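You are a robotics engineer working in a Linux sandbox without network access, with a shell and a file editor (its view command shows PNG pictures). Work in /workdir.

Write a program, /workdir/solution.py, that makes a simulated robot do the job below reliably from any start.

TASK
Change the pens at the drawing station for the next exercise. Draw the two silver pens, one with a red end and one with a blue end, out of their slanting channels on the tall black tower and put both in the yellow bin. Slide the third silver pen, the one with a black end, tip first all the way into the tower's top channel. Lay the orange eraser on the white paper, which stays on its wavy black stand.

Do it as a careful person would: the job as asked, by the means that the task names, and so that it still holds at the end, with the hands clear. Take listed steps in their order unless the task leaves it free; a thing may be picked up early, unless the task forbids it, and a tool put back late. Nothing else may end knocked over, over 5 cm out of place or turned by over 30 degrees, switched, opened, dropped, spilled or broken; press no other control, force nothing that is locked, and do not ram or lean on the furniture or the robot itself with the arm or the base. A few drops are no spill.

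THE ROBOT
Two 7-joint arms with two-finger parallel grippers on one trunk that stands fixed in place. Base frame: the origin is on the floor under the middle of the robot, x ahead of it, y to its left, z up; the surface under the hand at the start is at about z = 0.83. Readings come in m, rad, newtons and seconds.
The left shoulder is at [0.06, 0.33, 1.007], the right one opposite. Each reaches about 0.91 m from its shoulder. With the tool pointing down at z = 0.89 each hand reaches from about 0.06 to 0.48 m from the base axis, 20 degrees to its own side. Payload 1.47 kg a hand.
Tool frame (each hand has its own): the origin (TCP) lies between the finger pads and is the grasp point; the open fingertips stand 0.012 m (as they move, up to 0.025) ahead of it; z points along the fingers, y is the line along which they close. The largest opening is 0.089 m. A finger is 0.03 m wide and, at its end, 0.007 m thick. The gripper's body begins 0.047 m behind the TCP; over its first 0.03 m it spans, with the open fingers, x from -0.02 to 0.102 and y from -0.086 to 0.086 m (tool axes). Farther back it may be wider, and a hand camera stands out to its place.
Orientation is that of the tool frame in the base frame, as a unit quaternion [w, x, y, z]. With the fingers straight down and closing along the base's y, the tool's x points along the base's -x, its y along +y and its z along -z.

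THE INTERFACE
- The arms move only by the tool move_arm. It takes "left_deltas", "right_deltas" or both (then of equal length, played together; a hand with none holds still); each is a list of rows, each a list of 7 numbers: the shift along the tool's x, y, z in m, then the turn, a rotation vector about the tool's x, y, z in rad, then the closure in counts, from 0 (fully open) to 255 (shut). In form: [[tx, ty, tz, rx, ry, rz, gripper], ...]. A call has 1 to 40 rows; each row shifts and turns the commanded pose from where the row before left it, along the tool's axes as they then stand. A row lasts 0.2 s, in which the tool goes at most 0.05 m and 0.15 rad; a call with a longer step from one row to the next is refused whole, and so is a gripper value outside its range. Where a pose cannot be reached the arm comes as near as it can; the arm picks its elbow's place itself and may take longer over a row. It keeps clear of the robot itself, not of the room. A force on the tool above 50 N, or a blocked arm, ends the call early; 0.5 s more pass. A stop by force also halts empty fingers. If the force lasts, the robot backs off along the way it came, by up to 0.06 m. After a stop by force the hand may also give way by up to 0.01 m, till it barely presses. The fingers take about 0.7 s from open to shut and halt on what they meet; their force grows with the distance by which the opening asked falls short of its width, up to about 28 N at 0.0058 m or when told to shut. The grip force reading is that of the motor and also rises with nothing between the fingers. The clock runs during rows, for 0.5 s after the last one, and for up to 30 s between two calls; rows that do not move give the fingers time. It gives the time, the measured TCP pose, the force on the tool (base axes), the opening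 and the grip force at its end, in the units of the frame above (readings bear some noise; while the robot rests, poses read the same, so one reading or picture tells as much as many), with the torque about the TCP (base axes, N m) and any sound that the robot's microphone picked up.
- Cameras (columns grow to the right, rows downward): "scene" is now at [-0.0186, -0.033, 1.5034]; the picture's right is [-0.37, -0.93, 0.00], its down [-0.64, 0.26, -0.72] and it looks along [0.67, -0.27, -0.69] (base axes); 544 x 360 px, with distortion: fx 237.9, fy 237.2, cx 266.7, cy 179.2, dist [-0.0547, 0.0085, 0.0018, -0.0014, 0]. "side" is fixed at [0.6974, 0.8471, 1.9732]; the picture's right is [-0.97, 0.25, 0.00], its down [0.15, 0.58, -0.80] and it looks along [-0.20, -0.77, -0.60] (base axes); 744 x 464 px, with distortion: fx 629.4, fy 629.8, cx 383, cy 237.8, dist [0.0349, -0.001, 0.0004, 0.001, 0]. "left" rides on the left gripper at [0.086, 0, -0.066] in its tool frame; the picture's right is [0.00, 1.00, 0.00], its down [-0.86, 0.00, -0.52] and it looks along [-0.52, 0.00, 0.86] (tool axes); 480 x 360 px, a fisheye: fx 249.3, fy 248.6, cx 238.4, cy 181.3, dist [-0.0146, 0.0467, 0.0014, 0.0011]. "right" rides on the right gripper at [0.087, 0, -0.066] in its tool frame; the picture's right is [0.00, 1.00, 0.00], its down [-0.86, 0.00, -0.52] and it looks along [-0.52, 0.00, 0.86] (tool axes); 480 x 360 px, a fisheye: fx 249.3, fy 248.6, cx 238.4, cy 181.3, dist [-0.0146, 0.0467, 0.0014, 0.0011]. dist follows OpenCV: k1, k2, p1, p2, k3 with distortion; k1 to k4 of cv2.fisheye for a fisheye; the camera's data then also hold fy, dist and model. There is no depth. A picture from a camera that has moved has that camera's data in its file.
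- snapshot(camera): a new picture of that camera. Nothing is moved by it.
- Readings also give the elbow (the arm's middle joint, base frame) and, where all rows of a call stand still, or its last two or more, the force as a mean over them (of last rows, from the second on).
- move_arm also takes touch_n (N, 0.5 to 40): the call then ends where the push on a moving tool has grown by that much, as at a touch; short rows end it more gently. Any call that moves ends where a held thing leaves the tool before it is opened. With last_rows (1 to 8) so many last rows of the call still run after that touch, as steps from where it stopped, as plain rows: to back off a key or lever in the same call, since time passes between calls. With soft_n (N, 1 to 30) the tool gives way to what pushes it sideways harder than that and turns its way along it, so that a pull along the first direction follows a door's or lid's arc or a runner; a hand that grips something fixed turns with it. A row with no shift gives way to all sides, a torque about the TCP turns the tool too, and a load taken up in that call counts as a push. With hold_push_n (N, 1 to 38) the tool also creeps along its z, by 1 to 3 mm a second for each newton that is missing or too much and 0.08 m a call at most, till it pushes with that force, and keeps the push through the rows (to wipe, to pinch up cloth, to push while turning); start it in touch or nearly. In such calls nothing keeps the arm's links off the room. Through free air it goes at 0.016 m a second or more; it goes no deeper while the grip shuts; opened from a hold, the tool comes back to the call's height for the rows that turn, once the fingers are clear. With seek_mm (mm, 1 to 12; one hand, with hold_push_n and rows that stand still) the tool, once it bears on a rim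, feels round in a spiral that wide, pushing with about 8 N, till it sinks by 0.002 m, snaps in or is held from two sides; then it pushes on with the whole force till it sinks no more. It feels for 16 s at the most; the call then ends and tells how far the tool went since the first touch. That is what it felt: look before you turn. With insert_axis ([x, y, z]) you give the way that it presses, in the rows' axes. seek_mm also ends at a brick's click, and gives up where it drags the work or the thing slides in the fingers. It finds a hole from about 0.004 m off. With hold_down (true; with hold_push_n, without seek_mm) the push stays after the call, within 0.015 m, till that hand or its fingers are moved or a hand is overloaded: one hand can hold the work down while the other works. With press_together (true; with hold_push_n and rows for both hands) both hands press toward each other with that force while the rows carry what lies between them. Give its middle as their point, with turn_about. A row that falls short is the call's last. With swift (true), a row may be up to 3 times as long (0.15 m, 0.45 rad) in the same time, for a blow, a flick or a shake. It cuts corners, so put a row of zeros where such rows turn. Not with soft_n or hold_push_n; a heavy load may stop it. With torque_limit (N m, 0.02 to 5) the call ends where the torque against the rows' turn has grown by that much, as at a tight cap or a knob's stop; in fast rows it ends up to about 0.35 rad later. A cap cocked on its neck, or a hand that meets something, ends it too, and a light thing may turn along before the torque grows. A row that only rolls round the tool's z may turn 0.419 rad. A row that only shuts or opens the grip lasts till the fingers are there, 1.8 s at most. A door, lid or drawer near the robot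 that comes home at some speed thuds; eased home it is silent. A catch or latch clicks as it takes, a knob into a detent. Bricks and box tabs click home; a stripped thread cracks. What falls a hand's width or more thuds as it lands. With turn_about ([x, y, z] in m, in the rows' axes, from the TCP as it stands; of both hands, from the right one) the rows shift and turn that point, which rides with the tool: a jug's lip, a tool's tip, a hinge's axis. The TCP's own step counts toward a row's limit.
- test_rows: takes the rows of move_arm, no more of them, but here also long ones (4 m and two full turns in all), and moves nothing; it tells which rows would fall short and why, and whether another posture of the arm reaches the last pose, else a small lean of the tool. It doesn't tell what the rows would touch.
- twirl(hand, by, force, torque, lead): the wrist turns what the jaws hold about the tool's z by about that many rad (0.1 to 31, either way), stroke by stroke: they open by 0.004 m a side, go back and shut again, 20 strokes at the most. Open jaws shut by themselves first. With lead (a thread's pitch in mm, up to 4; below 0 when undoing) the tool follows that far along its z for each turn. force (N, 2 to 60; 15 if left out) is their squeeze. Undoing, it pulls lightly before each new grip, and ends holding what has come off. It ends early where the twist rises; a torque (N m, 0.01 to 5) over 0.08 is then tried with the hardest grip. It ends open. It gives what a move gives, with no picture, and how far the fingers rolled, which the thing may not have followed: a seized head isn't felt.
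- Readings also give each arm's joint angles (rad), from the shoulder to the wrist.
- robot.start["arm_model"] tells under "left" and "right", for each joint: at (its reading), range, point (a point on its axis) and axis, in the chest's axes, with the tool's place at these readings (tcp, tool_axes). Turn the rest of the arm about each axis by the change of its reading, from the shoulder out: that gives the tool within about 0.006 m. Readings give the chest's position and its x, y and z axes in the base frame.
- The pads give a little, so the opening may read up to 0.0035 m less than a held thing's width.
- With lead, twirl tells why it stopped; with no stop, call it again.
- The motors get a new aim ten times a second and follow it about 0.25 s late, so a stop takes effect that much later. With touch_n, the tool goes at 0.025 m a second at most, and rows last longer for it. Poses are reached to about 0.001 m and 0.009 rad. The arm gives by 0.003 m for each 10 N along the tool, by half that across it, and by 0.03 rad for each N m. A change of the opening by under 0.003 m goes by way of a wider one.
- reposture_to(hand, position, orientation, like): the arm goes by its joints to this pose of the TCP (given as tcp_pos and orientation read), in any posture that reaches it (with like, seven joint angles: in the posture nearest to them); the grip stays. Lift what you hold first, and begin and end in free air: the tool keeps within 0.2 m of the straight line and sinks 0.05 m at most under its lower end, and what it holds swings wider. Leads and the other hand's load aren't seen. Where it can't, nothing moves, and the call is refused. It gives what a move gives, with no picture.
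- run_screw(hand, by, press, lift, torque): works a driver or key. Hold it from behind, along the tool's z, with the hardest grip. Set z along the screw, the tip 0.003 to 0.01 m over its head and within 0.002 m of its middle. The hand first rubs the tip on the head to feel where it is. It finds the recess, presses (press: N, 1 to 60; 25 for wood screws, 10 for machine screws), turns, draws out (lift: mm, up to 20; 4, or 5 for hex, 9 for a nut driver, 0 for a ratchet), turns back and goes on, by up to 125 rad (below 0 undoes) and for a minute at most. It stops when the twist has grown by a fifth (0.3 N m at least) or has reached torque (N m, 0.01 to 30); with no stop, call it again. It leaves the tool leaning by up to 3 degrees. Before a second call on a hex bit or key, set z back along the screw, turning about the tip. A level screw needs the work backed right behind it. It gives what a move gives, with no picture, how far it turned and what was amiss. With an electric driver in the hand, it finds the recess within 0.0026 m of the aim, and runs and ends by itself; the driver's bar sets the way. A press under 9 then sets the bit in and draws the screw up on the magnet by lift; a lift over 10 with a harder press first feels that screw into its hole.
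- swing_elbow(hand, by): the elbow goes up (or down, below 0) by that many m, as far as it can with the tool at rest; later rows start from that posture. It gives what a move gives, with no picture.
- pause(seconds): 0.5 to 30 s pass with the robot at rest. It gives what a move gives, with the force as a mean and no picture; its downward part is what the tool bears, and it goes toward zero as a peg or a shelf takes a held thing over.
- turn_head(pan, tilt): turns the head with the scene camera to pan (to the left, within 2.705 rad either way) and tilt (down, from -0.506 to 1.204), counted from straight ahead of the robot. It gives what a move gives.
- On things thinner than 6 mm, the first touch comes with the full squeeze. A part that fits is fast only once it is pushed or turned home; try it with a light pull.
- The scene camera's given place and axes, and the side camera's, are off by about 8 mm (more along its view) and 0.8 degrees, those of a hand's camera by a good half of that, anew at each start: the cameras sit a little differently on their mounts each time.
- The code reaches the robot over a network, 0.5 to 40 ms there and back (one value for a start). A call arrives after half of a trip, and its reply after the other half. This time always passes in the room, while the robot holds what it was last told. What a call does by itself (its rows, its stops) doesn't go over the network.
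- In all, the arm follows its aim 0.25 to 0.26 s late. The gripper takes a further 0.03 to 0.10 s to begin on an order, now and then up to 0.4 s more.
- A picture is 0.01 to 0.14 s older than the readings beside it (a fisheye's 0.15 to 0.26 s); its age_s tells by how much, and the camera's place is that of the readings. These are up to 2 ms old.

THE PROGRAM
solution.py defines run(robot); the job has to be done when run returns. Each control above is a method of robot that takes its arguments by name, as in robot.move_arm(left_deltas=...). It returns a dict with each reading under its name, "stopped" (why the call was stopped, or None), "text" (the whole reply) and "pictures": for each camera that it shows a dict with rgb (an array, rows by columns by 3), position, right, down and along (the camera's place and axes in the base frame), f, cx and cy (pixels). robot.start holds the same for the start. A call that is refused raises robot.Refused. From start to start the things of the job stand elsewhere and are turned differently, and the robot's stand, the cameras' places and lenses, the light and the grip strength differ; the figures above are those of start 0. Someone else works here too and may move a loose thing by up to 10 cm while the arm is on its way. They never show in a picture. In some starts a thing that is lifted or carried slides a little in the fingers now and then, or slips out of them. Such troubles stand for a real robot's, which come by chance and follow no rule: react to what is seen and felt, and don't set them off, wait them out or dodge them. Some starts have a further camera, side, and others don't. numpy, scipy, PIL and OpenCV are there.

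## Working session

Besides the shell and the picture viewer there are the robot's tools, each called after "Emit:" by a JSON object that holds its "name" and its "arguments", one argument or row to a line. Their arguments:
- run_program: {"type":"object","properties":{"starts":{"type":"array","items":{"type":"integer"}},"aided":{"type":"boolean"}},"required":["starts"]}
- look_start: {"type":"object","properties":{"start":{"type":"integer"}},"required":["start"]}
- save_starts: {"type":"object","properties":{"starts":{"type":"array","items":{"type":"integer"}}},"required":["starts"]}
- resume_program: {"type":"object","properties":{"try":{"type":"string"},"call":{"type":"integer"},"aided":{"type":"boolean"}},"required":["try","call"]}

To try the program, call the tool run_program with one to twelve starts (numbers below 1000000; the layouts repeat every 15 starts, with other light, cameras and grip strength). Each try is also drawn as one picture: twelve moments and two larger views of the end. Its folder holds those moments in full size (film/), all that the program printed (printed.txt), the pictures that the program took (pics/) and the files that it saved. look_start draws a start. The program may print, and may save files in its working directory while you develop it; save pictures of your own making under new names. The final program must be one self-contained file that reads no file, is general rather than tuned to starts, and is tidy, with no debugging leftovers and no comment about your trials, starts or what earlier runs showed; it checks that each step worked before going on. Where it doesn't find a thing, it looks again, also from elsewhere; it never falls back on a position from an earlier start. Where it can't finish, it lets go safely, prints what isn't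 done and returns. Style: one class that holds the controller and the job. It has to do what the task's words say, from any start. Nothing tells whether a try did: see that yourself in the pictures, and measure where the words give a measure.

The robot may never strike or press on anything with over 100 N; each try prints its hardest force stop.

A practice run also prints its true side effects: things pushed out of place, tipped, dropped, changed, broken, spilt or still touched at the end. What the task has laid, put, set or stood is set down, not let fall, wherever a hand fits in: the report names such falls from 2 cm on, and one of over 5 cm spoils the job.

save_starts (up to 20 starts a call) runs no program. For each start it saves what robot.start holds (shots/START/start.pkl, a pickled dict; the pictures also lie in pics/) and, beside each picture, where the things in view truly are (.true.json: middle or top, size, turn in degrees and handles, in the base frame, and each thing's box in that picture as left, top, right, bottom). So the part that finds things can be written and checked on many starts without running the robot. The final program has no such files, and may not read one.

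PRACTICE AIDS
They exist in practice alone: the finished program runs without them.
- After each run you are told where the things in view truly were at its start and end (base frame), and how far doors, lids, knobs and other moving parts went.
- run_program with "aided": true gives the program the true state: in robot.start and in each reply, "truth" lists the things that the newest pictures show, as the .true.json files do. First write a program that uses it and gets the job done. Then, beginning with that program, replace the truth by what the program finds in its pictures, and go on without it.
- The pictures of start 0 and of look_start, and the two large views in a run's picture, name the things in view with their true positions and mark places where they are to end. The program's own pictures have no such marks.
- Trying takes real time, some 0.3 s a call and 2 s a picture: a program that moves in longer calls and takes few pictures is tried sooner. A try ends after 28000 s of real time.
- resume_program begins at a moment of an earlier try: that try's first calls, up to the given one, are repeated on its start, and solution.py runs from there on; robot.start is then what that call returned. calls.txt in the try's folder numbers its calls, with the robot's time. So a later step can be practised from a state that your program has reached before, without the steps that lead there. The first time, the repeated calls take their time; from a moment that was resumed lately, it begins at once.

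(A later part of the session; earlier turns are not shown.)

View /tmp/m.png

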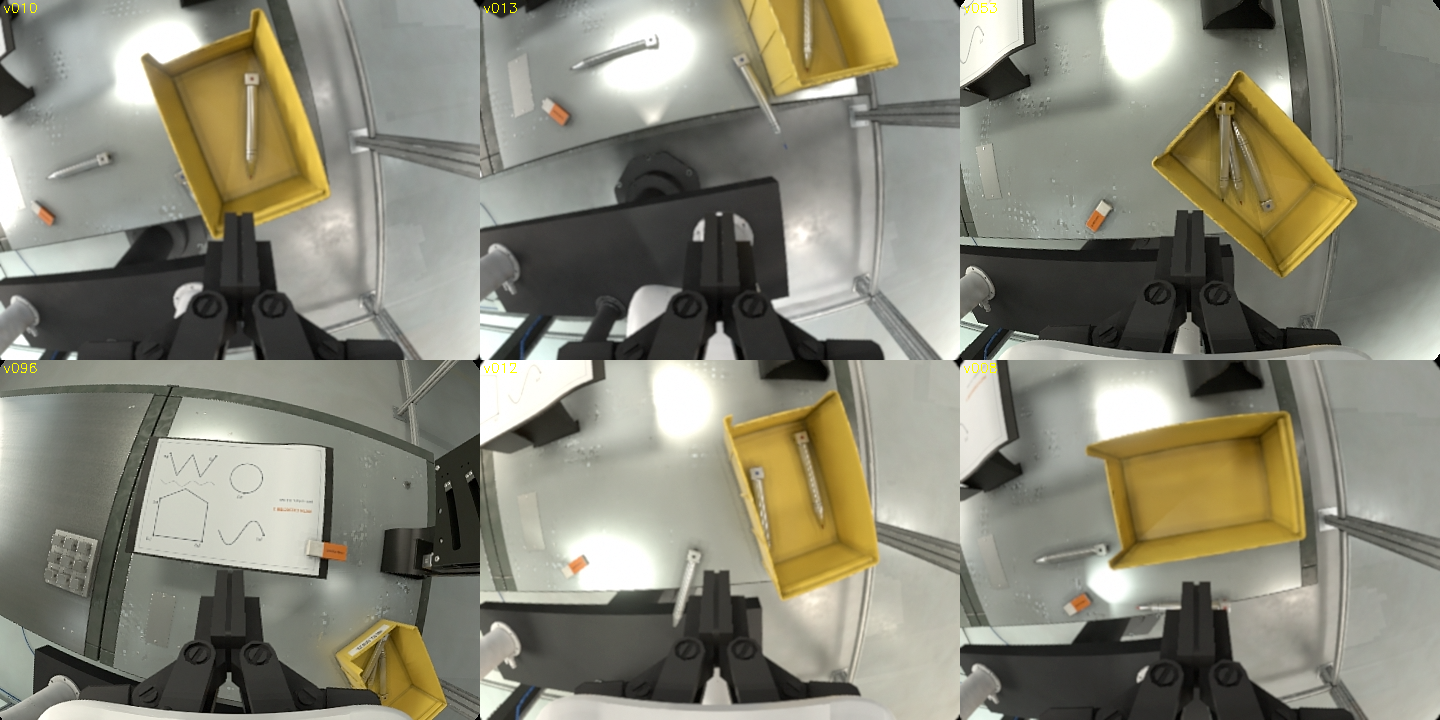

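```bash
cd /workdir/dev; wc -l part*.py dbg.py drop.py; cat mk.sh; cat part1.py
```

```text
  345 part1.py
  357 part2.py
  485 part3.py
   46 dbg.py
   26 drop.py
 1259 total
#!/bin/bash
cd /workdir/dev; cat part1.py part2.py part3.py $@ > ../solution.py; python3 -m py_compile ../solution.py && python3 -m pyflakes ../solution.py 2>/dev/null; wc -l ../solution.py
"""Change the pens at the drawing station and lay the eraser on the paper.

The right arm does the job and its hand camera finds everything. Lengths are in metres and
angles in degrees unless they are said to be otherwise. A pose is a pair (position, axes).
"""
import itertools

import cv2
import numpy as np
from scipy import ndimage
from scipy.optimize import least_squares
from scipy.spatial.transform import Rotation

UP = np.array([0.0, 0.0, 1.0])

# The robot.
SHOULDER = np.array([0.06, -0.33, 1.007])
ARM_REACH = 0.635
WRIST_BEHIND_TCP = 0.247
WRIST_ASIDE = 0.076
FULL_OPENING = 0.089
FINGERTIP = 0.024
CAMERA = np.array([0.087, 0.0, -0.066])
CAMERA_SIGHT = np.array([-0.326, 0.0, 0.945])
NOMINAL_TABLE = 0.83
CARRY_HEIGHT = 0.25

# A pen, measured from the end face of its square head.
PEN_LENGTH = 0.165
PEN_HEAD = 0.020
PEN_SHAFT = 0.016
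PEN_RINGS = 0.1206
PEN_RING_GAP = 0.0052
PEN_SHAFT_GRIP = 0.041
# A lying thing has x along it and z down. The dot on top of a pen's head, from the pen's middle:
PEN_DOT = np.array([(PEN_HEAD - PEN_LENGTH) / 2, 0, -0.012])

# The tower, in its own axes: x points into the channels, and the origin is where the end face
# of a pen lies when it is all the way in the top channel. A channel is (seat, slope).
CHANNELS = {"top": (np.array([0.0, 0.0, 0.0]), 21.0),
            "middle": (np.array([-0.0005, 0.0, -0.0649]), 16.0)}
CHANNEL_MOUTH = 0.027
TOWER_SCREWS = np.array([[0.0310, 0.0146, -0.0445], [0.1902, 0.0146, -0.0627],
                         [0.0296, 0.0146, -0.1760]])
TOWER_ORIGIN_HEIGHT = 0.3864
TOWER_BOXES = [((0.0, -0.018, -0.08), (0.03, 0.018, 0.02)),
               ((0.02, -0.085, -0.40), (0.12, 0.0, 0.35)),
               ((0.02, -0.018, -0.20), (0.21, 0.018, 0.02)),
               ((0.018, -0.13, -0.40), (0.12, 0.0, -0.34)),
               ((0.02, -0.08, 0.24), (0.17, 0.26, 0.35)),
               ((0.09, 0.17, 0.16), (0.15, 0.23, 0.35))]

# The bin: half its length and width, its height, and the height of its low wall at +x.
BIN_SIZE = (0.114, 0.0725, 0.125, 0.065)
BIN_FLOOR = 0.004

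# The eraser is placed by its orange sleeve; its length here allows for the bare end on either side.
ERASER_SIZE = (0.08, 0.022, 0.012)
ERASER_SLEEVE = 0.040
LOOSE_THINGS = ("red pen", "blue pen", "black pen", "eraser")
PAPER_SIZE = (0.21, 0.297)
PAPER_HEIGHT = 0.14

# Where the table is searched: (x and y in the tower's axes, lean of the hand).
SEARCH_POINTS = [(-0.06, 0.20, 38), (-0.17, 0.0, 19), (-0.17, 0.24, 19), (-0.02, 0.36, 45),
                 (-0.17, 0.42, 19), (0.03, 0.12, 30), (-0.13, -0.15, 25), (-0.25, 0.10, 10),
                 (0.08, 0.28, 52), (-0.10, 0.10, 19)]
FIRST_LOOKS = {"bin": (-0.18, -0.03), "paper": (0.04, 0.33)}
OPEN_TABLE = (-0.17, 0.22)
ATTEMPTS = 9


class PenChanger:
    """The controller of the right arm and the job that it does."""

    def __init__(self, robot):
        self.robot = robot
        self.state = robot.start
        self.opening = FULL_OPENING
        self.mount = np.zeros(6)
        self.table = NOMINAL_TABLE
        self.tower = None
        self.pens_in_tower = {}
        self.places = {}
        self.leads = {}
        self.vain_searches = 0
        self.cargo = None

    # ------------------------------------------------------------------ geometry

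    @staticmethod
    def turn(axis, degrees):
        return Rotation.from_euler(axis, degrees, degrees=True).as_matrix()

    @staticmethod
    def bearing(vector):
        return np.degrees(np.arctan2(vector[1], vector[0]))

    @staticmethod
    def nearest_angle(angle, reference):
        return reference + (angle - reference + 180) % 360 - 180

    def downward(self, yaw, lean=0.0, roll=0.0):
        """Axes with z down and x along yaw; a lean swings z out toward x."""
        flipped = np.diag([1.0, -1.0, -1.0])
        return self.turn("z", yaw) @ flipped @ self.turn("x", roll) @ self.turn("y", lean)

    def shifts(self, sizes):
        return [size * self.turn("z", yaw)[:, 0] for size in sizes for yaw in range(0, 360, 30)]

    def yaw_of(self, axes):
        """The part of a turn away from downward(0) that is about the vertical."""
        quaternion = Rotation.from_matrix(axes @ self.downward(0).T).as_quat()
        return self.nearest_angle(2 * np.degrees(np.arctan2(quaternion[2], quaternion[3])), 0)

    def by_tower(self, *offset):
        return self.tower[0] + self.tower[1] @ offset

    def channel_pose(self, channel):
        """The seat of a channel, with axes that have x into it and z toward its far wall."""
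        seat, slope = CHANNELS[channel]
        return self.by_tower(*seat), self.tower[1] @ self.turn("y", slope) @ self.turn("x", 90)

    # ------------------------------------------------------------------ arm and gripper

    def command(self, control, **arguments):
        self.state = getattr(self.robot, control)(**arguments)

    def pose(self):
        w, x, y, z = self.state["right_orientation"]
        return np.array(self.state["right_tcp_pos"]), Rotation.from_quat([x, y, z, w]).as_matrix()

    def is_at(self, position, axes):
        here, here_axes = self.pose()
        return (np.linalg.norm(here - position) < 0.008
                and Rotation.from_matrix(here_axes.T @ axes).magnitude() < 0.05)

    def closure(self):
        return 255 * (1 - self.opening / FULL_OPENING)

    def grip(self, opening):
        self.opening = opening
        self.command("move_arm", right_deltas=[[0, 0, 0, 0, 0, 0, self.closure()]])

    def holds(self):
        return self.opening == 0 and self.state["right_gripper_width"] > 0.006

    def path(self, start, goal, wrist_turn, step):
        """Poses along a straight line that keep the last joint from winding past its end."""
        first = self.nearest_angle(self.yaw_of(start[1]), self.bearing(start[0] - SHOULDER) - wrist_turn)
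        last = self.nearest_angle(self.yaw_of(goal[1]), self.bearing(goal[0] - SHOULDER))
        if abs(self.nearest_angle(last - first, 0)) < 17:
            last = self.nearest_angle(last, first)
        upright = self.turn("z", -first) @ start[1]
        swing = Rotation.from_matrix(upright.T @ self.turn("z", -last) @ goal[1]).as_rotvec()
        angle = np.linalg.norm(swing) + np.radians(abs(last - first))
        count = int(np.ceil(max(1, np.linalg.norm(goal[0] - start[0]) / step, angle / 0.14)))
        return [(start[0] + share * (goal[0] - start[0]),
                 self.turn("z", first + share * (last - first)) @ upright
                 @ Rotation.from_rotvec(share * swing).as_matrix())
                for share in np.linspace(0, 1, count + 1)]

    def path_to(self, goal, step=0.04):
        return self.path(self.pose(), goal, np.degrees(self.state["right_joint angles"][6]), step)

    def move(self, position, axes=None, step=0.04, **guard):
        """Go straight to a pose; tells whether the hand got there unhindered."""
        axes = self.pose()[1] if axes is None else axes
        for _ in range(2):
            poses = self.path_to((position, axes), step)
            rows = [[*(a[1].T @ (b[0] - a[0])).tolist(),
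                     *Rotation.from_matrix(a[1].T @ b[1]).as_rotvec().tolist(), self.closure()]
                    for a, b in zip(poses, poses[1:])]
            for first in range(0, len(rows), 40):
                self.command("move_arm", right_deltas=rows[first:first + 40], **guard)
                if self.state["stopped"]:
                    break
            if "left the tool" not in (self.state["stopped"] or "") or self.cargo:
                break
        return not self.state["stopped"] and self.is_at(position, axes)

    def touched(self):
        return "force" in (self.state["stopped"] or "")

    def settle(self, position, axes):
        """Take out the small error that a longer move leaves."""
        for _ in range(2):
            if np.linalg.norm(self.pose()[0] - position) > 0.0008:
                self.move(position, axes, touch_n=8)

    def back_away(self, distance):
        position, axes = self.pose()
        self.move(position - distance * axes[:, 2], step=0.025)

    def rise(self):
        """Go up to the carrying height, after a step aside where something is overhead."""
        position, axes = self.pose()
        top = np.r_[position[:2], self.table + CARRY_HEIGHT]
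        if position[2] > top[2] - 0.01:
            return

        def room(aside):
            line = np.vstack([np.linspace(position, position + aside, 5)[1:],
                              np.linspace(position, top, 10)[1:] + aside])
            return min(self.margin([(point, axes) for point in line]), 0.003)

        aside = max([np.zeros(3)] + self.shifts((0.03, 0.06, 0.1)), key=room)
        if aside.any():
            self.move(position + aside, step=0.015)
        self.move(top + aside, step=0.03)

    def raise_elbow(self):
        try:
            self.command("swing_elbow", hand="right", by=0.3)
        except self.robot.Refused:
            pass

    def check_cargo(self):
        if self.cargo and not self.holds():
            name, self.cargo = self.cargo["name"], None
            self.leads[name] = self.pose()[0]
            raise RuntimeError(f"the {name} slipped out of the fingers")

    def reach(self, position, axes):
        """Go to a pose in free air, with the elbow up."""
        for _ in range(3):
            arrived = self.move(position, axes)
            self.check_cargo()
            if self.touched():
                raise RuntimeError("the hand met something on its way")
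            if not arrived or self.state["right_elbow"][2] < SHOULDER[2] + 0.26:
                self.raise_elbow()
            if arrived:
                return
        raise RuntimeError("the arm does not reach a pose")

    def travel(self, position, axes):
        """Go to a pose in free air, round by the open side of the tower where that is safer."""
        self.rise()
        here, goal = self.pose(), (position, axes)
        routes = [[goal]]
        if self.tower:
            back = self.by_tower(-0.21, 0.05, -0.05)
            routes += [[(here[0], axes), goal], [(position, here[1]), goal], [(back, axes), goal],
                       [(back, here[1]), (back, axes), goal]]
        wrist_turn = np.degrees(self.state["right_joint angles"][6])
        margins = []
        for route in routes:
            poses = self.path(here, route[0], wrist_turn, 0.04)
            for start, end in zip(route, route[1:]):
                poses += self.path(start, end, 0, 0.04)
            ends = min(0.03, self.margin([here, goal]))
            margins.append(min(self.margin(poses) - ends, -0.005))
            if margins[-1] == -0.005:
                break
        for waypoint in routes[int(np.argmax(margins))]:
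            self.reach(*waypoint)

    # ------------------------------------------------------------------ room for the hand

    def hand_balls(self, opening):
        """The hand and the wrist as rows of (x, y, z, radius) in the tool's axes."""
        half = opening / 2
        balls = [(x, half + 0.004, 0.018, 0.005) for x in (-0.01, 0.01)]
        balls += [(x, half + 0.007, z, 0.007) for x in (-0.008, 0.008) for z in (0.0, -0.02)]
        balls += [(0, half + 0.02, -0.04, 0.013), (0, 0.9 * half + 0.031, -0.065, 0.014),
                  (0, 0.015, -0.11, 0.038), (0, 0.01, -0.15, 0.042), (0, 0, -0.2, 0.05),
                  (0, 0, -0.26, 0.06), (0.045, 0, -0.08, 0.025), (0.085, 0, -0.07, 0.025)]
        return np.vstack([balls, np.array(balls) * [1, -1, 1, 1]])

    @staticmethod
    def size_of(name):
        return np.array(ERASER_SIZE if name == "eraser" else (PEN_LENGTH, 0.018, 0.018))

    def obstacles(self, but):
        """Boxes (pose, lower corner, upper corner) round everything that has been found."""
        boxes = [(self.tower, *box) for box in TOWER_BOXES] if self.tower else []
        boxes.append(((self.table * UP, np.eye(3)), (-2, -2, -1), (2, 2, -0.008)))
        for name, place in self.places.items():
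            if name == "bin":
                x, y, high, low = BIN_SIZE
                corners = [((-x, -y, -high), (x, 0.004 - y, 0)), ((-x, y - 0.004, -high), (x, y, 0)),
                           ((-x, -y, -high), (0.004 - x, y, 0)), ((x - 0.004, -y, -low), (x, y, 0)),
                           ((-x, -y, -high), (0.012 - x, y, 0.02 - high))]
            elif name == "paper":
                corners = [((-0.115, -0.165, -0.03), (0.115, 0.165, 0.025)),
                           ((-0.105, -0.06, 0), (0.105, 0.06, PAPER_HEIGHT))]
            else:
                corners = [(-self.size_of(name) / 2, self.size_of(name) / 2)]
            if name != but:
                boxes += [(place, *box) for box in corners]
        return boxes

    def margin(self, poses, opening=None, but=None, load=None):
        """The least room that the hand and its load have at these poses, or that the arm has to spare."""
        balls = self.hand_balls(opening or self.state["right_gripper_width"])
        load = load or self.cargo
        if load:
            centre, axes = load["pose"]
            along = np.linspace(-1, 1, 9) * (self.size_of(load["name"])[0] / 2 - 0.008)
            balls = np.vstack([balls, np.c_[centre + np.outer(along, axes[:, 0]), np.full(9, 0.008)]])
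        points = np.array([position + balls[:, :3] @ axes.T for position, axes in poses])
        least = min(self.spare_reach(*pose) for pose in poses)
        for (origin, axes), lower, upper in self.obstacles(but):
            local = (points - origin) @ axes
            outside = np.maximum(np.subtract(lower, local), local - upper)
            distance = np.linalg.norm(np.maximum(outside, 0), axis=2) + np.minimum(outside.max(axis=2), 0)
            least = min(least, (distance - balls[:, 3]).min())
        return least

    @staticmethod
    def spare_reach(position, axes):
        wrist = position - WRIST_BEHIND_TCP * axes[:, 2] - SHOULDER
        along = wrist @ axes[:, 2]
        across = np.linalg.norm(wrist - along * axes[:, 2]) - WRIST_ASIDE
        return ARM_REACH + 0.01 - np.hypot(along, across)

    def approach(self, position, axes, slanting):
        """The poses (overhead, near, there) on the way down to a pose by the table."""
        near = position - 0.11 * (axes[:, 2] if slanting else -UP)
        overhead = np.r_[near[:2], max(near[2], self.table + CARRY_HEIGHT)]
        return [(overhead, axes), (near, axes), (position, axes)]

    def best_option(self, options, opening, slanting, but=None, least_room=-0.012):
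        """Of options (cost, pose, ...), the cheapest once tight room and a wound wrist count too."""
        best, best_cost = None, np.inf
        for option in sorted(options, key=lambda option: option[0]):
            cost, (position, axes) = option[:2]
            if cost >= best_cost:
                break
            overhead, near, there = (pose[0] for pose in self.approach(position, axes, slanting))
            line = np.vstack([np.linspace(overhead, near, 7), np.linspace(near, there, 9)])
            room = self.margin([(point, axes) for point in line], opening, but)
            cost += 400 * max(0, 0.008 - room) + 2000 * max(0, -room)
            cost += max(0, self.winding(position, axes) - 150) / 2
            if room > least_room and cost < best_cost:
                best, best_cost = option, cost
        if best is None and least_room < -0.01:
            raise RuntimeError("there is no room for the hand")
        return best

    def winding(self, position, axes):
        """About how far the last joint is from the middle of its range at a pose."""
        return abs(self.nearest_angle(self.yaw_of(axes) - self.bearing(position - SHOULDER), 0))
```

```bash
cd /workdir/dev; cat part2.py
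```

```text
    # ------------------------------------------------------------------ the hand camera

    def look(self):
        """A picture taken at rest, with its colour cast taken out."""
        self.command("pause", seconds=0.5)
        return self.develop(self.robot.snapshot(camera="right")["pictures"]["right"])

    @staticmethod
    def develop(picture):
        rgb = picture["rgb"].astype(np.float32)
        grey = rgb.mean(axis=2)
        plain = (grey > 40) & (grey < 235) & (np.ptp(rgb, axis=2) < 0.35 * grey)
        if plain.any():
            rgb /= np.median(rgb[plain] / grey[plain, None], axis=0)
        red, green, blue = np.moveaxis(rgb, 2, 0)
        total = red + green + blue + 60
        axes = Rotation.from_matrix(np.c_[picture["right"], picture["down"], picture["along"]])
        return {"position": np.array(picture["position"]), "axes": axes.as_matrix(),
                "lens": np.array([[picture["f"], 0, picture["cx"]], [0, picture["fy"], picture["cy"]],
                                  [0, 0, 1]]),
                "dist": np.array(picture["dist"], float), "grey": grey, "white": rgb.min(axis=2),
                "r": red, "g": green, "b": blue,
                "red": (red - green - np.abs(green - blue)) / total,
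                "blue": (blue - np.maximum(red, green)) / total,
                "yellow": (green - blue - np.maximum(red - green, 0) / 2) / total,
                "orange": np.minimum(1.5 * (red - green) - 0.5 * (green - blue), 3 * (green - blue)) / total}

    def eye(self, view):
        """The camera's pose, corrected for how it sits on its mount."""
        return (view["position"] + view["axes"] @ self.mount[:3],
                view["axes"] @ Rotation.from_rotvec(self.mount[3:]).as_matrix())

    def project(self, view, points):
        position, axes = self.eye(view)
        local = (np.asarray(points) - position) @ axes
        radius = np.linalg.norm(local[..., :2], axis=-1) + 1e-12
        angle = np.arctan2(radius, local[..., 2])
        bent = angle * np.polyval([*view["dist"][::-1], 1], np.minimum(angle, 1.4) ** 2)
        return local[..., :2] * (bent / radius)[..., None] * np.diag(view["lens"])[:2] + view["lens"][:2, 2]

    def ray(self, view, pixel):
        flat = cv2.fisheye.undistortPoints(np.array([[pixel[:2]]], float), view["lens"], view["dist"])
        position, axes = self.eye(view)
        return position, axes @ [*flat[0, 0], 1]

    def at_height(self, view, pixel, height):
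        position, direction = self.ray(view, pixel)
        return position + direction * (height - position[2]) / direction[2]

    def sample(self, view, layer, points):
        """A layer of the picture where these points show in it; NaN where they don't."""
        pixels = self.project(view, points)
        return ndimage.map_coordinates(view[layer], [pixels[..., 1], pixels[..., 0]], order=1, cval=np.nan)

    @staticmethod
    def grid(centre, half_size, step, axes=np.eye(3)):
        """Points on a square in the x-y plane of some axes; the first index runs along y, the second along x."""
        x, y = np.meshgrid(*2 * [np.arange(-half_size, half_size + step / 2, step)])
        return np.stack([x, y, 0 * x], axis=-1) @ axes.T + centre

    @staticmethod
    def coloured_spots(view, colour):
        """Rows of (column, row, area) of the small red or blue patches in a picture."""
        tint = cv2.GaussianBlur(view[colour], (0, 0), 0.7)
        labels, _ = ndimage.label(tint > (0.07 if colour == "red" else 0.04))
        spots = []
        for number, box in enumerate(ndimage.find_objects(labels), 1):
            values = tint[box] * (labels[box] == number)
            weights = np.clip(values / values.max() - 0.35, 0, 0.3) / 0.3
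            if 4 <= weights.sum() <= 600:
                row, column = ndimage.center_of_mass(weights)
                spots.append((box[1].start + column, box[0].start + row, weights.sum()))
        return np.reshape(spots, (-1, 3))

    @staticmethod
    def bright_studs(view):
        """The middles of small bright discs on a dark ground."""
        grey = cv2.resize(view["grey"], None, fx=2, fy=2, interpolation=cv2.INTER_CUBIC)
        ground = ndimage.grey_opening(cv2.GaussianBlur(grey, (0, 0), 1), size=45)
        mask = ndimage.binary_fill_holes((grey > ground + 45) & (ground < 120))
        _, _, stats, middles = cv2.connectedComponentsWithStats(mask.astype(np.uint8))
        width, height, area = stats[:, 2:].T
        discs = ((area > 25) & (area < 1500) & (area > 0.55 * width * height)
                 & (np.maximum(width, height) < 2.2 * np.minimum(width, height)))
        return (middles[discs] - 0.5) / 2

    # ------------------------------------------------------------------ finding the tower

    def spot_pen_ends(self, view):
        """The red and blue end dots, one over the other: (place of the upper, {channel: (colour, pixel)})."""
        best, best_area = None, 0
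        spots = {colour: self.coloured_spots(view, colour) for colour in ("red", "blue")}
        height = self.table + TOWER_ORIGIN_HEIGHT
        for upper, lower in itertools.permutations(spots):
            for high, low in itertools.product(spots[upper], spots[lower]):
                place = self.at_height(view, high, height)
                under = self.at_height(view, low, height + CHANNELS["middle"][0][2])
                sight = place - self.eye(view)[0]
                size = np.sqrt(max(high[2], low[2])) * np.linalg.norm(sight) / view["lens"][0, 0]
                area = high[2] * low[2]
                if (sight @ view["axes"][:, 2] > 0 and np.linalg.norm(sight) < 0.6 and 0.004 < size < 0.016
                        and np.linalg.norm((place - under)[:2]) < 0.025 and area > best_area):
                    best, best_area = (place, {"top": (upper, high[:2]), "middle": (lower, low[:2])}), area
        return best

    def fit_tower(self, sightings):
        """Fit the tower's pose and the camera's mount to sightings (view, tower point, pixel).

        A pen has some play across its channel, so each end dot gets an offset of its own.
        Returns the largest error in pixels.
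        """
        def errors(values):
            self.mount = values[:6].copy()
            self.tower = values[6:9].copy(), self.turn("z", np.degrees(values[9]))
            misses = []
            for view, point, pixel in sightings:
                play = sum(offset for offset, (seat, _) in zip(values[10:], CHANNELS.values()) if point is seat)
                misses.append(self.project(view, self.by_tower(*point + [0, play, 0])) - pixel)
            return np.r_[np.ravel(misses) / 0.35, values[:6] / 0.005, values[9] / 0.3, values[10:] / 0.002]

        guess = np.r_[self.mount, self.tower[0], np.radians(self.bearing(self.tower[1][:, 0])), 0, 0]
        fit = least_squares(errors, guess, x_scale=0.001)
        return 0.35 * np.abs(errors(fit.x)[:2 * len(sightings)]).max()

    def spot_screws(self, view, gate, yaws):
        """Sightings of the screws on the tower's side, for the best of some further turns of the tower."""
        studs = self.bright_studs(view)
        best, best_miss = [], np.inf
        for yaw in yaws if len(studs) else ():
            pixels = self.project(view, self.tower[0] + TOWER_SCREWS @ (self.turn("z", yaw) @ self.tower[1]).T)
            misses = np.linalg.norm(pixels[:, None] - studs, axis=2)
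            total = np.minimum(misses.min(axis=1), gate).sum()
            if total < best_miss:
                best_miss = total
                best = [(view, screw, studs[miss.argmin()])
                        for screw, miss in zip(TOWER_SCREWS, misses) if miss.min() < gate]
        return best

    def measure_tower(self, shift):
        """Look at the tower from in front, at a slant and from the side; tells whether the views agree."""
        sightings = []
        for offset, yaw, lean in (((-0.11, 0.025, -0.02), -15, 55), ((-0.06, 0.095, -0.04), -45, 63)):
            self.reach(self.by_tower(*offset + shift), self.tower[1] @ self.downward(yaw, lean))
            view = self.look()
            ends = self.spot_pen_ends(view)
            if ends is None:
                return False
            self.tower = ends[0], self.tower[1]
            self.pens_in_tower = {f"{colour} pen": channel for channel, (colour, _) in ends[1].items()}
            sightings += [(view, CHANNELS[channel][0], pixel) for channel, (_, pixel) in ends[1].items()]
        self.fit_tower(sightings)
        screws = self.spot_screws(view, 12, range(-25, 26))
        if len(screws) < 2 or self.fit_tower(sightings + screws) > 2:
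            return False
        self.reach(self.by_tower(*(-0.03, 0.08, -0.01) + shift), self.channel_pose("top")[1])
        side_screws = self.spot_screws(self.look(), 30, [0])
        return bool(side_screws) and self.fit_tower(sightings + screws + side_screws) < 2

    def find_tower(self):
        self.reach(np.array([0.33, -0.30, max(1.28, self.pose()[0][2])]), self.downward(0))
        looks = [(0.36, -0.30, -25), (0.34, -0.42, -10), (0.36, -0.18, -10), (0.30, -0.45, -45), (0.30, -0.15, 20)]
        shifts = [(0, 0, 0), (-0.015, 0.01, 0.012), (-0.02, 0.015, -0.012)]
        for (x, y, yaw), shift in zip(2 * looks, itertools.cycle(shifts)):
            self.mount, self.tower = np.zeros(6), None
            self.reach(np.array([x, y, self.table + 0.47]), self.downward(yaw, 57))
            ends = self.spot_pen_ends(self.look())
            if ends is not None:
                self.tower = ends[0], np.eye(3)
                if self.measure_tower(np.array(shift)):
                    self.table = self.tower[0][2] - TOWER_ORIGIN_HEIGHT
                    return
        self.tower = None
        raise RuntimeError("the tower with its two pens was not found")

    # ------------------------------------------------------------------ finding the other things

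    def spot_bin(self, view):
        """The bin's pose, from fitting its outline to the yellow in a picture."""
        eye, step = self.eye(view)[0], 0.003
        grid = self.grid(np.r_[eye[:2], self.table], 0.6, step)
        tint, pixels = self.sample(view, "yellow", grid), self.project(view, grid)
        if self.cargo:
            tint[np.abs(pixels[..., 0] - view["lens"][0, 2]) < 36] = np.nan
        labels, count = ndimage.label(ndimage.binary_opening(tint > 0.09, iterations=2))
        sizes = np.bincount(labels.ravel())[1:]
        if count == 0 or sizes.max() * step ** 2 < (0.005 if self.cargo else 0.012):
            return None
        patches = np.isin(labels, 1 + np.flatnonzero(sizes > 0.1 * sizes.max()))
        yellow = ndimage.binary_fill_holes((tint > 0.09) & ndimage.binary_dilation(patches, iterations=3))
        maybe_hidden = (self.sample(view, "grey", grid) < 55) | (pixels[..., 1] > 320)
        against = np.nan_to_num(np.clip((0.07 - tint) / 0.03, 0, 1)) * np.where(maybe_hidden, 0.2, 1)
        votes = np.where(yellow, 1, -against).astype(np.float32)
        x, y, high, low = BIN_SIZE
        floor = np.array([(x, y, 0), (-x, y, 0), (-x, -y, 0), (x, -y, 0)])
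        faces = np.array([floor] + [[a, b, b + UP * height, a + UP * height] for a, b, height
                                    in zip(floor, np.roll(floor, -1, axis=0), (high, high, high, low))])

        def agreement(values):
            corners = faces @ self.turn("z", values[2]).T + [*values[:2], self.table]
            shadow = eye[:2] + (corners - eye)[..., :2] * (self.table - eye[2]) / (corners - eye)[..., 2:]
            outline = np.zeros(votes.shape, np.uint8)
            for face in (shadow - grid[0, 0, :2]) / step:
                cv2.fillConvexPoly(outline, np.round(16 * face).astype(np.int32), 1, shift=4)
            return cv2.mean(votes, outline)[0] * cv2.countNonZero(outline) / yellow.sum()

        def climb(values, strides):
            score = agreement(values)
            for stride in strides:
                moves = np.vstack([np.eye(3), -np.eye(3)]) * [stride, stride, 400 * stride]
                while True:
                    scores = [agreement(values + move) for move in moves]
                    if max(scores) <= score:
                        break
                    score, values = max(scores), values + moves[np.argmax(scores)]
            return score, values

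        middle = eye[:2] + (grid[yellow].mean(axis=0) - eye)[:2] * (1 - high / 2 / (eye[2] - self.table))
        rough = sorted((climb(np.r_[middle, yaw], (0.02, 0.008)) for yaw in range(0, 360, 30)), key=lambda fit: -fit[0])
        fits = [climb(values + [0, 0, flip], (0.004, 0.002, 0.001)) for _, values in rough[:2] for flip in (0, 180)]
        score, values = max(fits, key=lambda fit: fit[0])
        return (np.r_[values[:2], self.table], self.downward(values[2])) if score > 0.75 else None

    def head_dots(self, view, name, centre, radius, axes=np.eye(3)):
        """(place, contrast) of what looks like the dot on a pen's head, in a plane round a centre."""
        grid = self.grid(centre, radius, 0.001, axes)
        middle = np.log(cv2.GaussianBlur(np.dstack([self.sample(view, layer, grid) for layer in "rgb"]),
                                         (0, 0), 1) + 15)
        ring = np.array([np.roll(middle, (round(6.5 * np.cos(angle)), round(6.5 * np.sin(angle))), (0, 1))
                         for angle in np.arange(8) * np.pi / 4])
        red, green, blue = np.moveaxis(np.nan_to_num(middle - ring.mean(axis=0)), 2, 0)
        tint = {"red pen": red - green - 0.08, "blue pen": blue - red - 0.06,
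                "black pen": np.minimum(0.08 - (red - green), 0.06 - (blue - red))}[name]
        contrast = np.nan_to_num(-green - 3 * ring[..., 1].std(axis=0))
        if name == "black pen":
            contrast[ring[..., 1].mean(axis=0) < np.log(80)] = 0
        else:
            contrast = np.minimum(contrast + 2.5 * tint, -2 * green)
        peaks = np.argwhere((contrast == ndimage.maximum_filter(contrast, 9)) & (contrast > 0.1) & (tint > 0))
        dots = []
        for row, column in sorted(peaks, key=lambda peak: -contrast[tuple(peak)])[:20]:
            window = np.s_[max(row - 4, 0):row + 5, max(column - 4, 0):column + 5]
            weights = np.maximum(green[row, column] / 2 - green[window], 0)
            dots.append((np.tensordot(weights, grid[window]) / weights.sum(), contrast[row, column]))
        return dots

    def shaft_scores(self, view, dot, axes, yaws):
        """For each direction from a head's dot: (how well a shaft shows there, how sharp its edges are).

        A shaft is a bright ridge between dark flanks on plain ground, and it stops at the pen's ends.
        """
        along = np.r_[np.linspace(-0.05, -0.028, 8), np.linspace(0.018, 0.112, 24), np.linspace(0.168, 0.19, 8)]
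        x, y = np.meshgrid(along, np.linspace(-0.027, 0.027, 37), indexing="ij")
        strip = np.stack([x, y, np.full_like(x, 0.008)], axis=-1)
        grey = self.sample(view, "grey", np.array([dot + strip @ (axes @ self.turn("z", yaw)).T for yaw in yaws]))
        profiles = np.median(np.log(grey + 15).reshape(len(yaws), 5, 8, -1), axis=2)
        middle = profiles[..., 9:28]
        flanks = np.maximum(np.minimum.accumulate(middle, axis=2),
                            np.minimum.accumulate(middle[..., ::-1], axis=2)[..., ::-1])
        ridges = np.nan_to_num((middle - flanks)[..., 5:14].max(axis=2))
        ridge = (ridges[:, 1:4].min(axis=1) + np.median(ridges[:, 1:4], axis=1)) / 2 - ridges[:, ::4].max(axis=1)
        slopes = np.nan_to_num(np.diff(profiles[:, 1:4], axis=2), nan=0.1)
        sides = np.abs([slopes[..., :7], slopes[..., -7:]]).mean(axis=(2, 3))
        clutter = 0.02 + sides.min(axis=0) + 0.3 * sides.max(axis=0)
        return np.sqrt(np.maximum(ridge, 0)) / clutter, (slopes[..., 9:27].mean(axis=1) ** 2).sum(axis=1)

    def spot_pen(self, view, name, plane, radius, least_score=4.5):
        """The pose of a pen that lies in the x-y plane of a pose, with its head within a radius."""
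        centre, axes = plane
        best, best_score = None, least_score
        yaws = np.arange(0, 360, 2.5)
        for dot, contrast in self.head_dots(view, name, centre + PEN_DOT[2] * axes[:, 2], radius, axes):
            scores = self.shaft_scores(view, dot, axes, yaws)[0] * np.sqrt(min(contrast, 0.7))
            if scores.max() > best_score:
                best, best_score = (dot, yaws[scores.argmax()]), scores.max()
        if best is None:
            return None
        dot, yaws = best[0], best[1] + np.arange(-5, 5.1, 0.25)
        axes = axes @ self.turn("z", yaws[self.shaft_scores(view, dot, axes, yaws)[1].argmax()])
        return dot - axes @ PEN_DOT, axes

    def pen_from_sightings(self, sightings):
        """A pen's pose in space, from pairs (the camera's place, the pose that the pen seems to have)."""
        eyes = np.array([eye for eye, _ in sightings])
        rays = np.array([centre + axes @ PEN_DOT for _, (centre, axes) in sightings]) - eyes
        rays /= np.linalg.norm(rays, axis=1, keepdims=True)
        across = np.eye(3) - rays[:, :, None] * rays[:, None]
        dot = np.linalg.solve(across.sum(axis=0), np.einsum("nij,nj->i", across, eyes))
        seeming = np.array([axes[:, 0] for _, (_, axes) in sightings])
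        along = np.linalg.svd(np.cross(rays, seeming))[2][-1]
        along *= np.sign(along @ seeming[0])
        slope, lift = np.degrees(np.arcsin(along[2])), dot[2] - self.table - 0.021
        lowest = lift + min(0, 0.15 * along[2])
        if (np.linalg.norm(np.einsum("nij,nj->ni", across, dot - eyes), axis=1).max() > 0.004
                or (seeming @ seeming[0]).min() < 0.7 or not -0.025 < lowest < 0.05 or lift < -0.012):
            return None
        if abs(slope) < 6 and lift < 0.009:
            slope, dot = 0, dot - lift * UP
        axes = self.downward(self.bearing(along), slope)
        return dot - axes @ PEN_DOT, axes

    def spot_eraser(self, view, centre, radius):
        """The pose of the eraser, if it lies at the height of a centre and within a radius of it."""
        step = 0.001
        grid = self.grid(centre + UP * ERASER_SIZE[2] / 2, radius, step)
        orange = cv2.GaussianBlur(np.nan_to_num(self.sample(view, "orange", grid)), (0, 0), 1.5)
        best, best_miss = None, 1
        for level in (0.04, 0.07, 0.11):
            mask = cv2.morphologyEx((orange > level).astype(np.uint8), cv2.MORPH_CLOSE, np.ones((5, 5)))
            for contour in cv2.findContours(mask, cv2.RETR_EXTERNAL, cv2.CHAIN_APPROX_NONE)[0]:
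                middle, sides, angle = cv2.minAreaRect(contour)
                length, width = step * max(sides), step * min(sides)
                fill = cv2.contourArea(contour) / max(sides[0] * sides[1], 1)
                miss = max(abs(length - ERASER_SLEEVE) / 0.012, abs(width - ERASER_SIZE[1]) / 0.012, (1 - fill) / 0.3)
                if miss < best_miss:
                    best, best_miss = (middle, angle + 90 * (sides[1] > sides[0])), miss
        if best is None:
            return None
        return grid[0, 0] + np.r_[step * np.array(best[0]), -ERASER_SIZE[2] / 2], self.downward(best[1])

    def spot_paper(self, view):
        """The pose of the paper: a white patch of its size at the stand's height."""
        step = 0.003
        grid = self.grid(np.r_[self.eye(view)[0][:2], self.table + PAPER_HEIGHT], 0.6, step)
        white = ndimage.grey_closing(np.nan_to_num(self.sample(view, "white", grid)), size=3)
        best, best_miss = None, 1
        for level in range(100, 250, 8):
            mask = cv2.morphologyEx((white > level).astype(np.uint8), cv2.MORPH_OPEN, np.ones((9, 9)))
            for contour in cv2.findContours(mask, cv2.RETR_EXTERNAL, cv2.CHAIN_APPROX_SIMPLE)[0]:
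                middle, sides, angle = cv2.minAreaRect(contour)
                fill = cv2.contourArea(contour) / max(sides[0] * sides[1], 1)
                miss = max(*np.abs(step * np.sort(sides) - PAPER_SIZE) / 0.05, (1 - fill) / 0.2)
                if miss < best_miss:
                    best, best_miss = (middle, angle + 90 * (sides[0] > sides[1])), miss
        return best and (grid[0, 0] + step * np.r_[best[0], 0], self.downward(best[1]))

    def spot_pen_in_hand(self, name):
        """Where the middle of a pen held by its shaft lies in the tool's axes, from its rings and its dot."""
        view, (position, axes) = self.look(), self.pose()
        eye = (self.eye(view)[0] - position) @ axes
        depth, step = self.cargo["pose"][0][2], 0.0002
        x, y = np.meshgrid(np.arange(0.05, 0.115, step), np.linspace(-0.004, 0.004, 9), indexing="ij")
        top = np.stack([x, y, np.full_like(x, depth - PEN_SHAFT / 2)], axis=-1)
        grey = np.log(self.sample(view, "grey", position + top @ axes.T) + 15)
        lines = np.minimum(np.roll(grey, 9, axis=0), np.roll(grey, -9, axis=0)) - grey
        gap = round(PEN_RING_GAP / 2 / step)
        pairs = np.nan_to_num(np.minimum(np.roll(lines, gap, axis=0), np.roll(lines, -gap, axis=0))).mean(axis=1)
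        if pairs.max() < 0.15:
            return None
        rings = top[pairs.argmax(), 4]
        expected = [rings[0] - PEN_RINGS + PEN_HEAD / 2, 0, depth - PEN_HEAD / 2]
        dots = [(dot - position) @ axes for dot, _ in self.head_dots(view, name, position + axes @ expected, 0.025, axes)]
        dots = [dot for dot in dots if abs(dot[1]) < 0.005]
        if dots:
            sight = dots[0] - eye
            depth = eye[2] + sight[2] * (expected[0] - eye[0]) / sight[0] + PEN_HEAD / 2
        return np.array([rings[0] - PEN_RINGS + PEN_LENGTH / 2, 0, depth])
```

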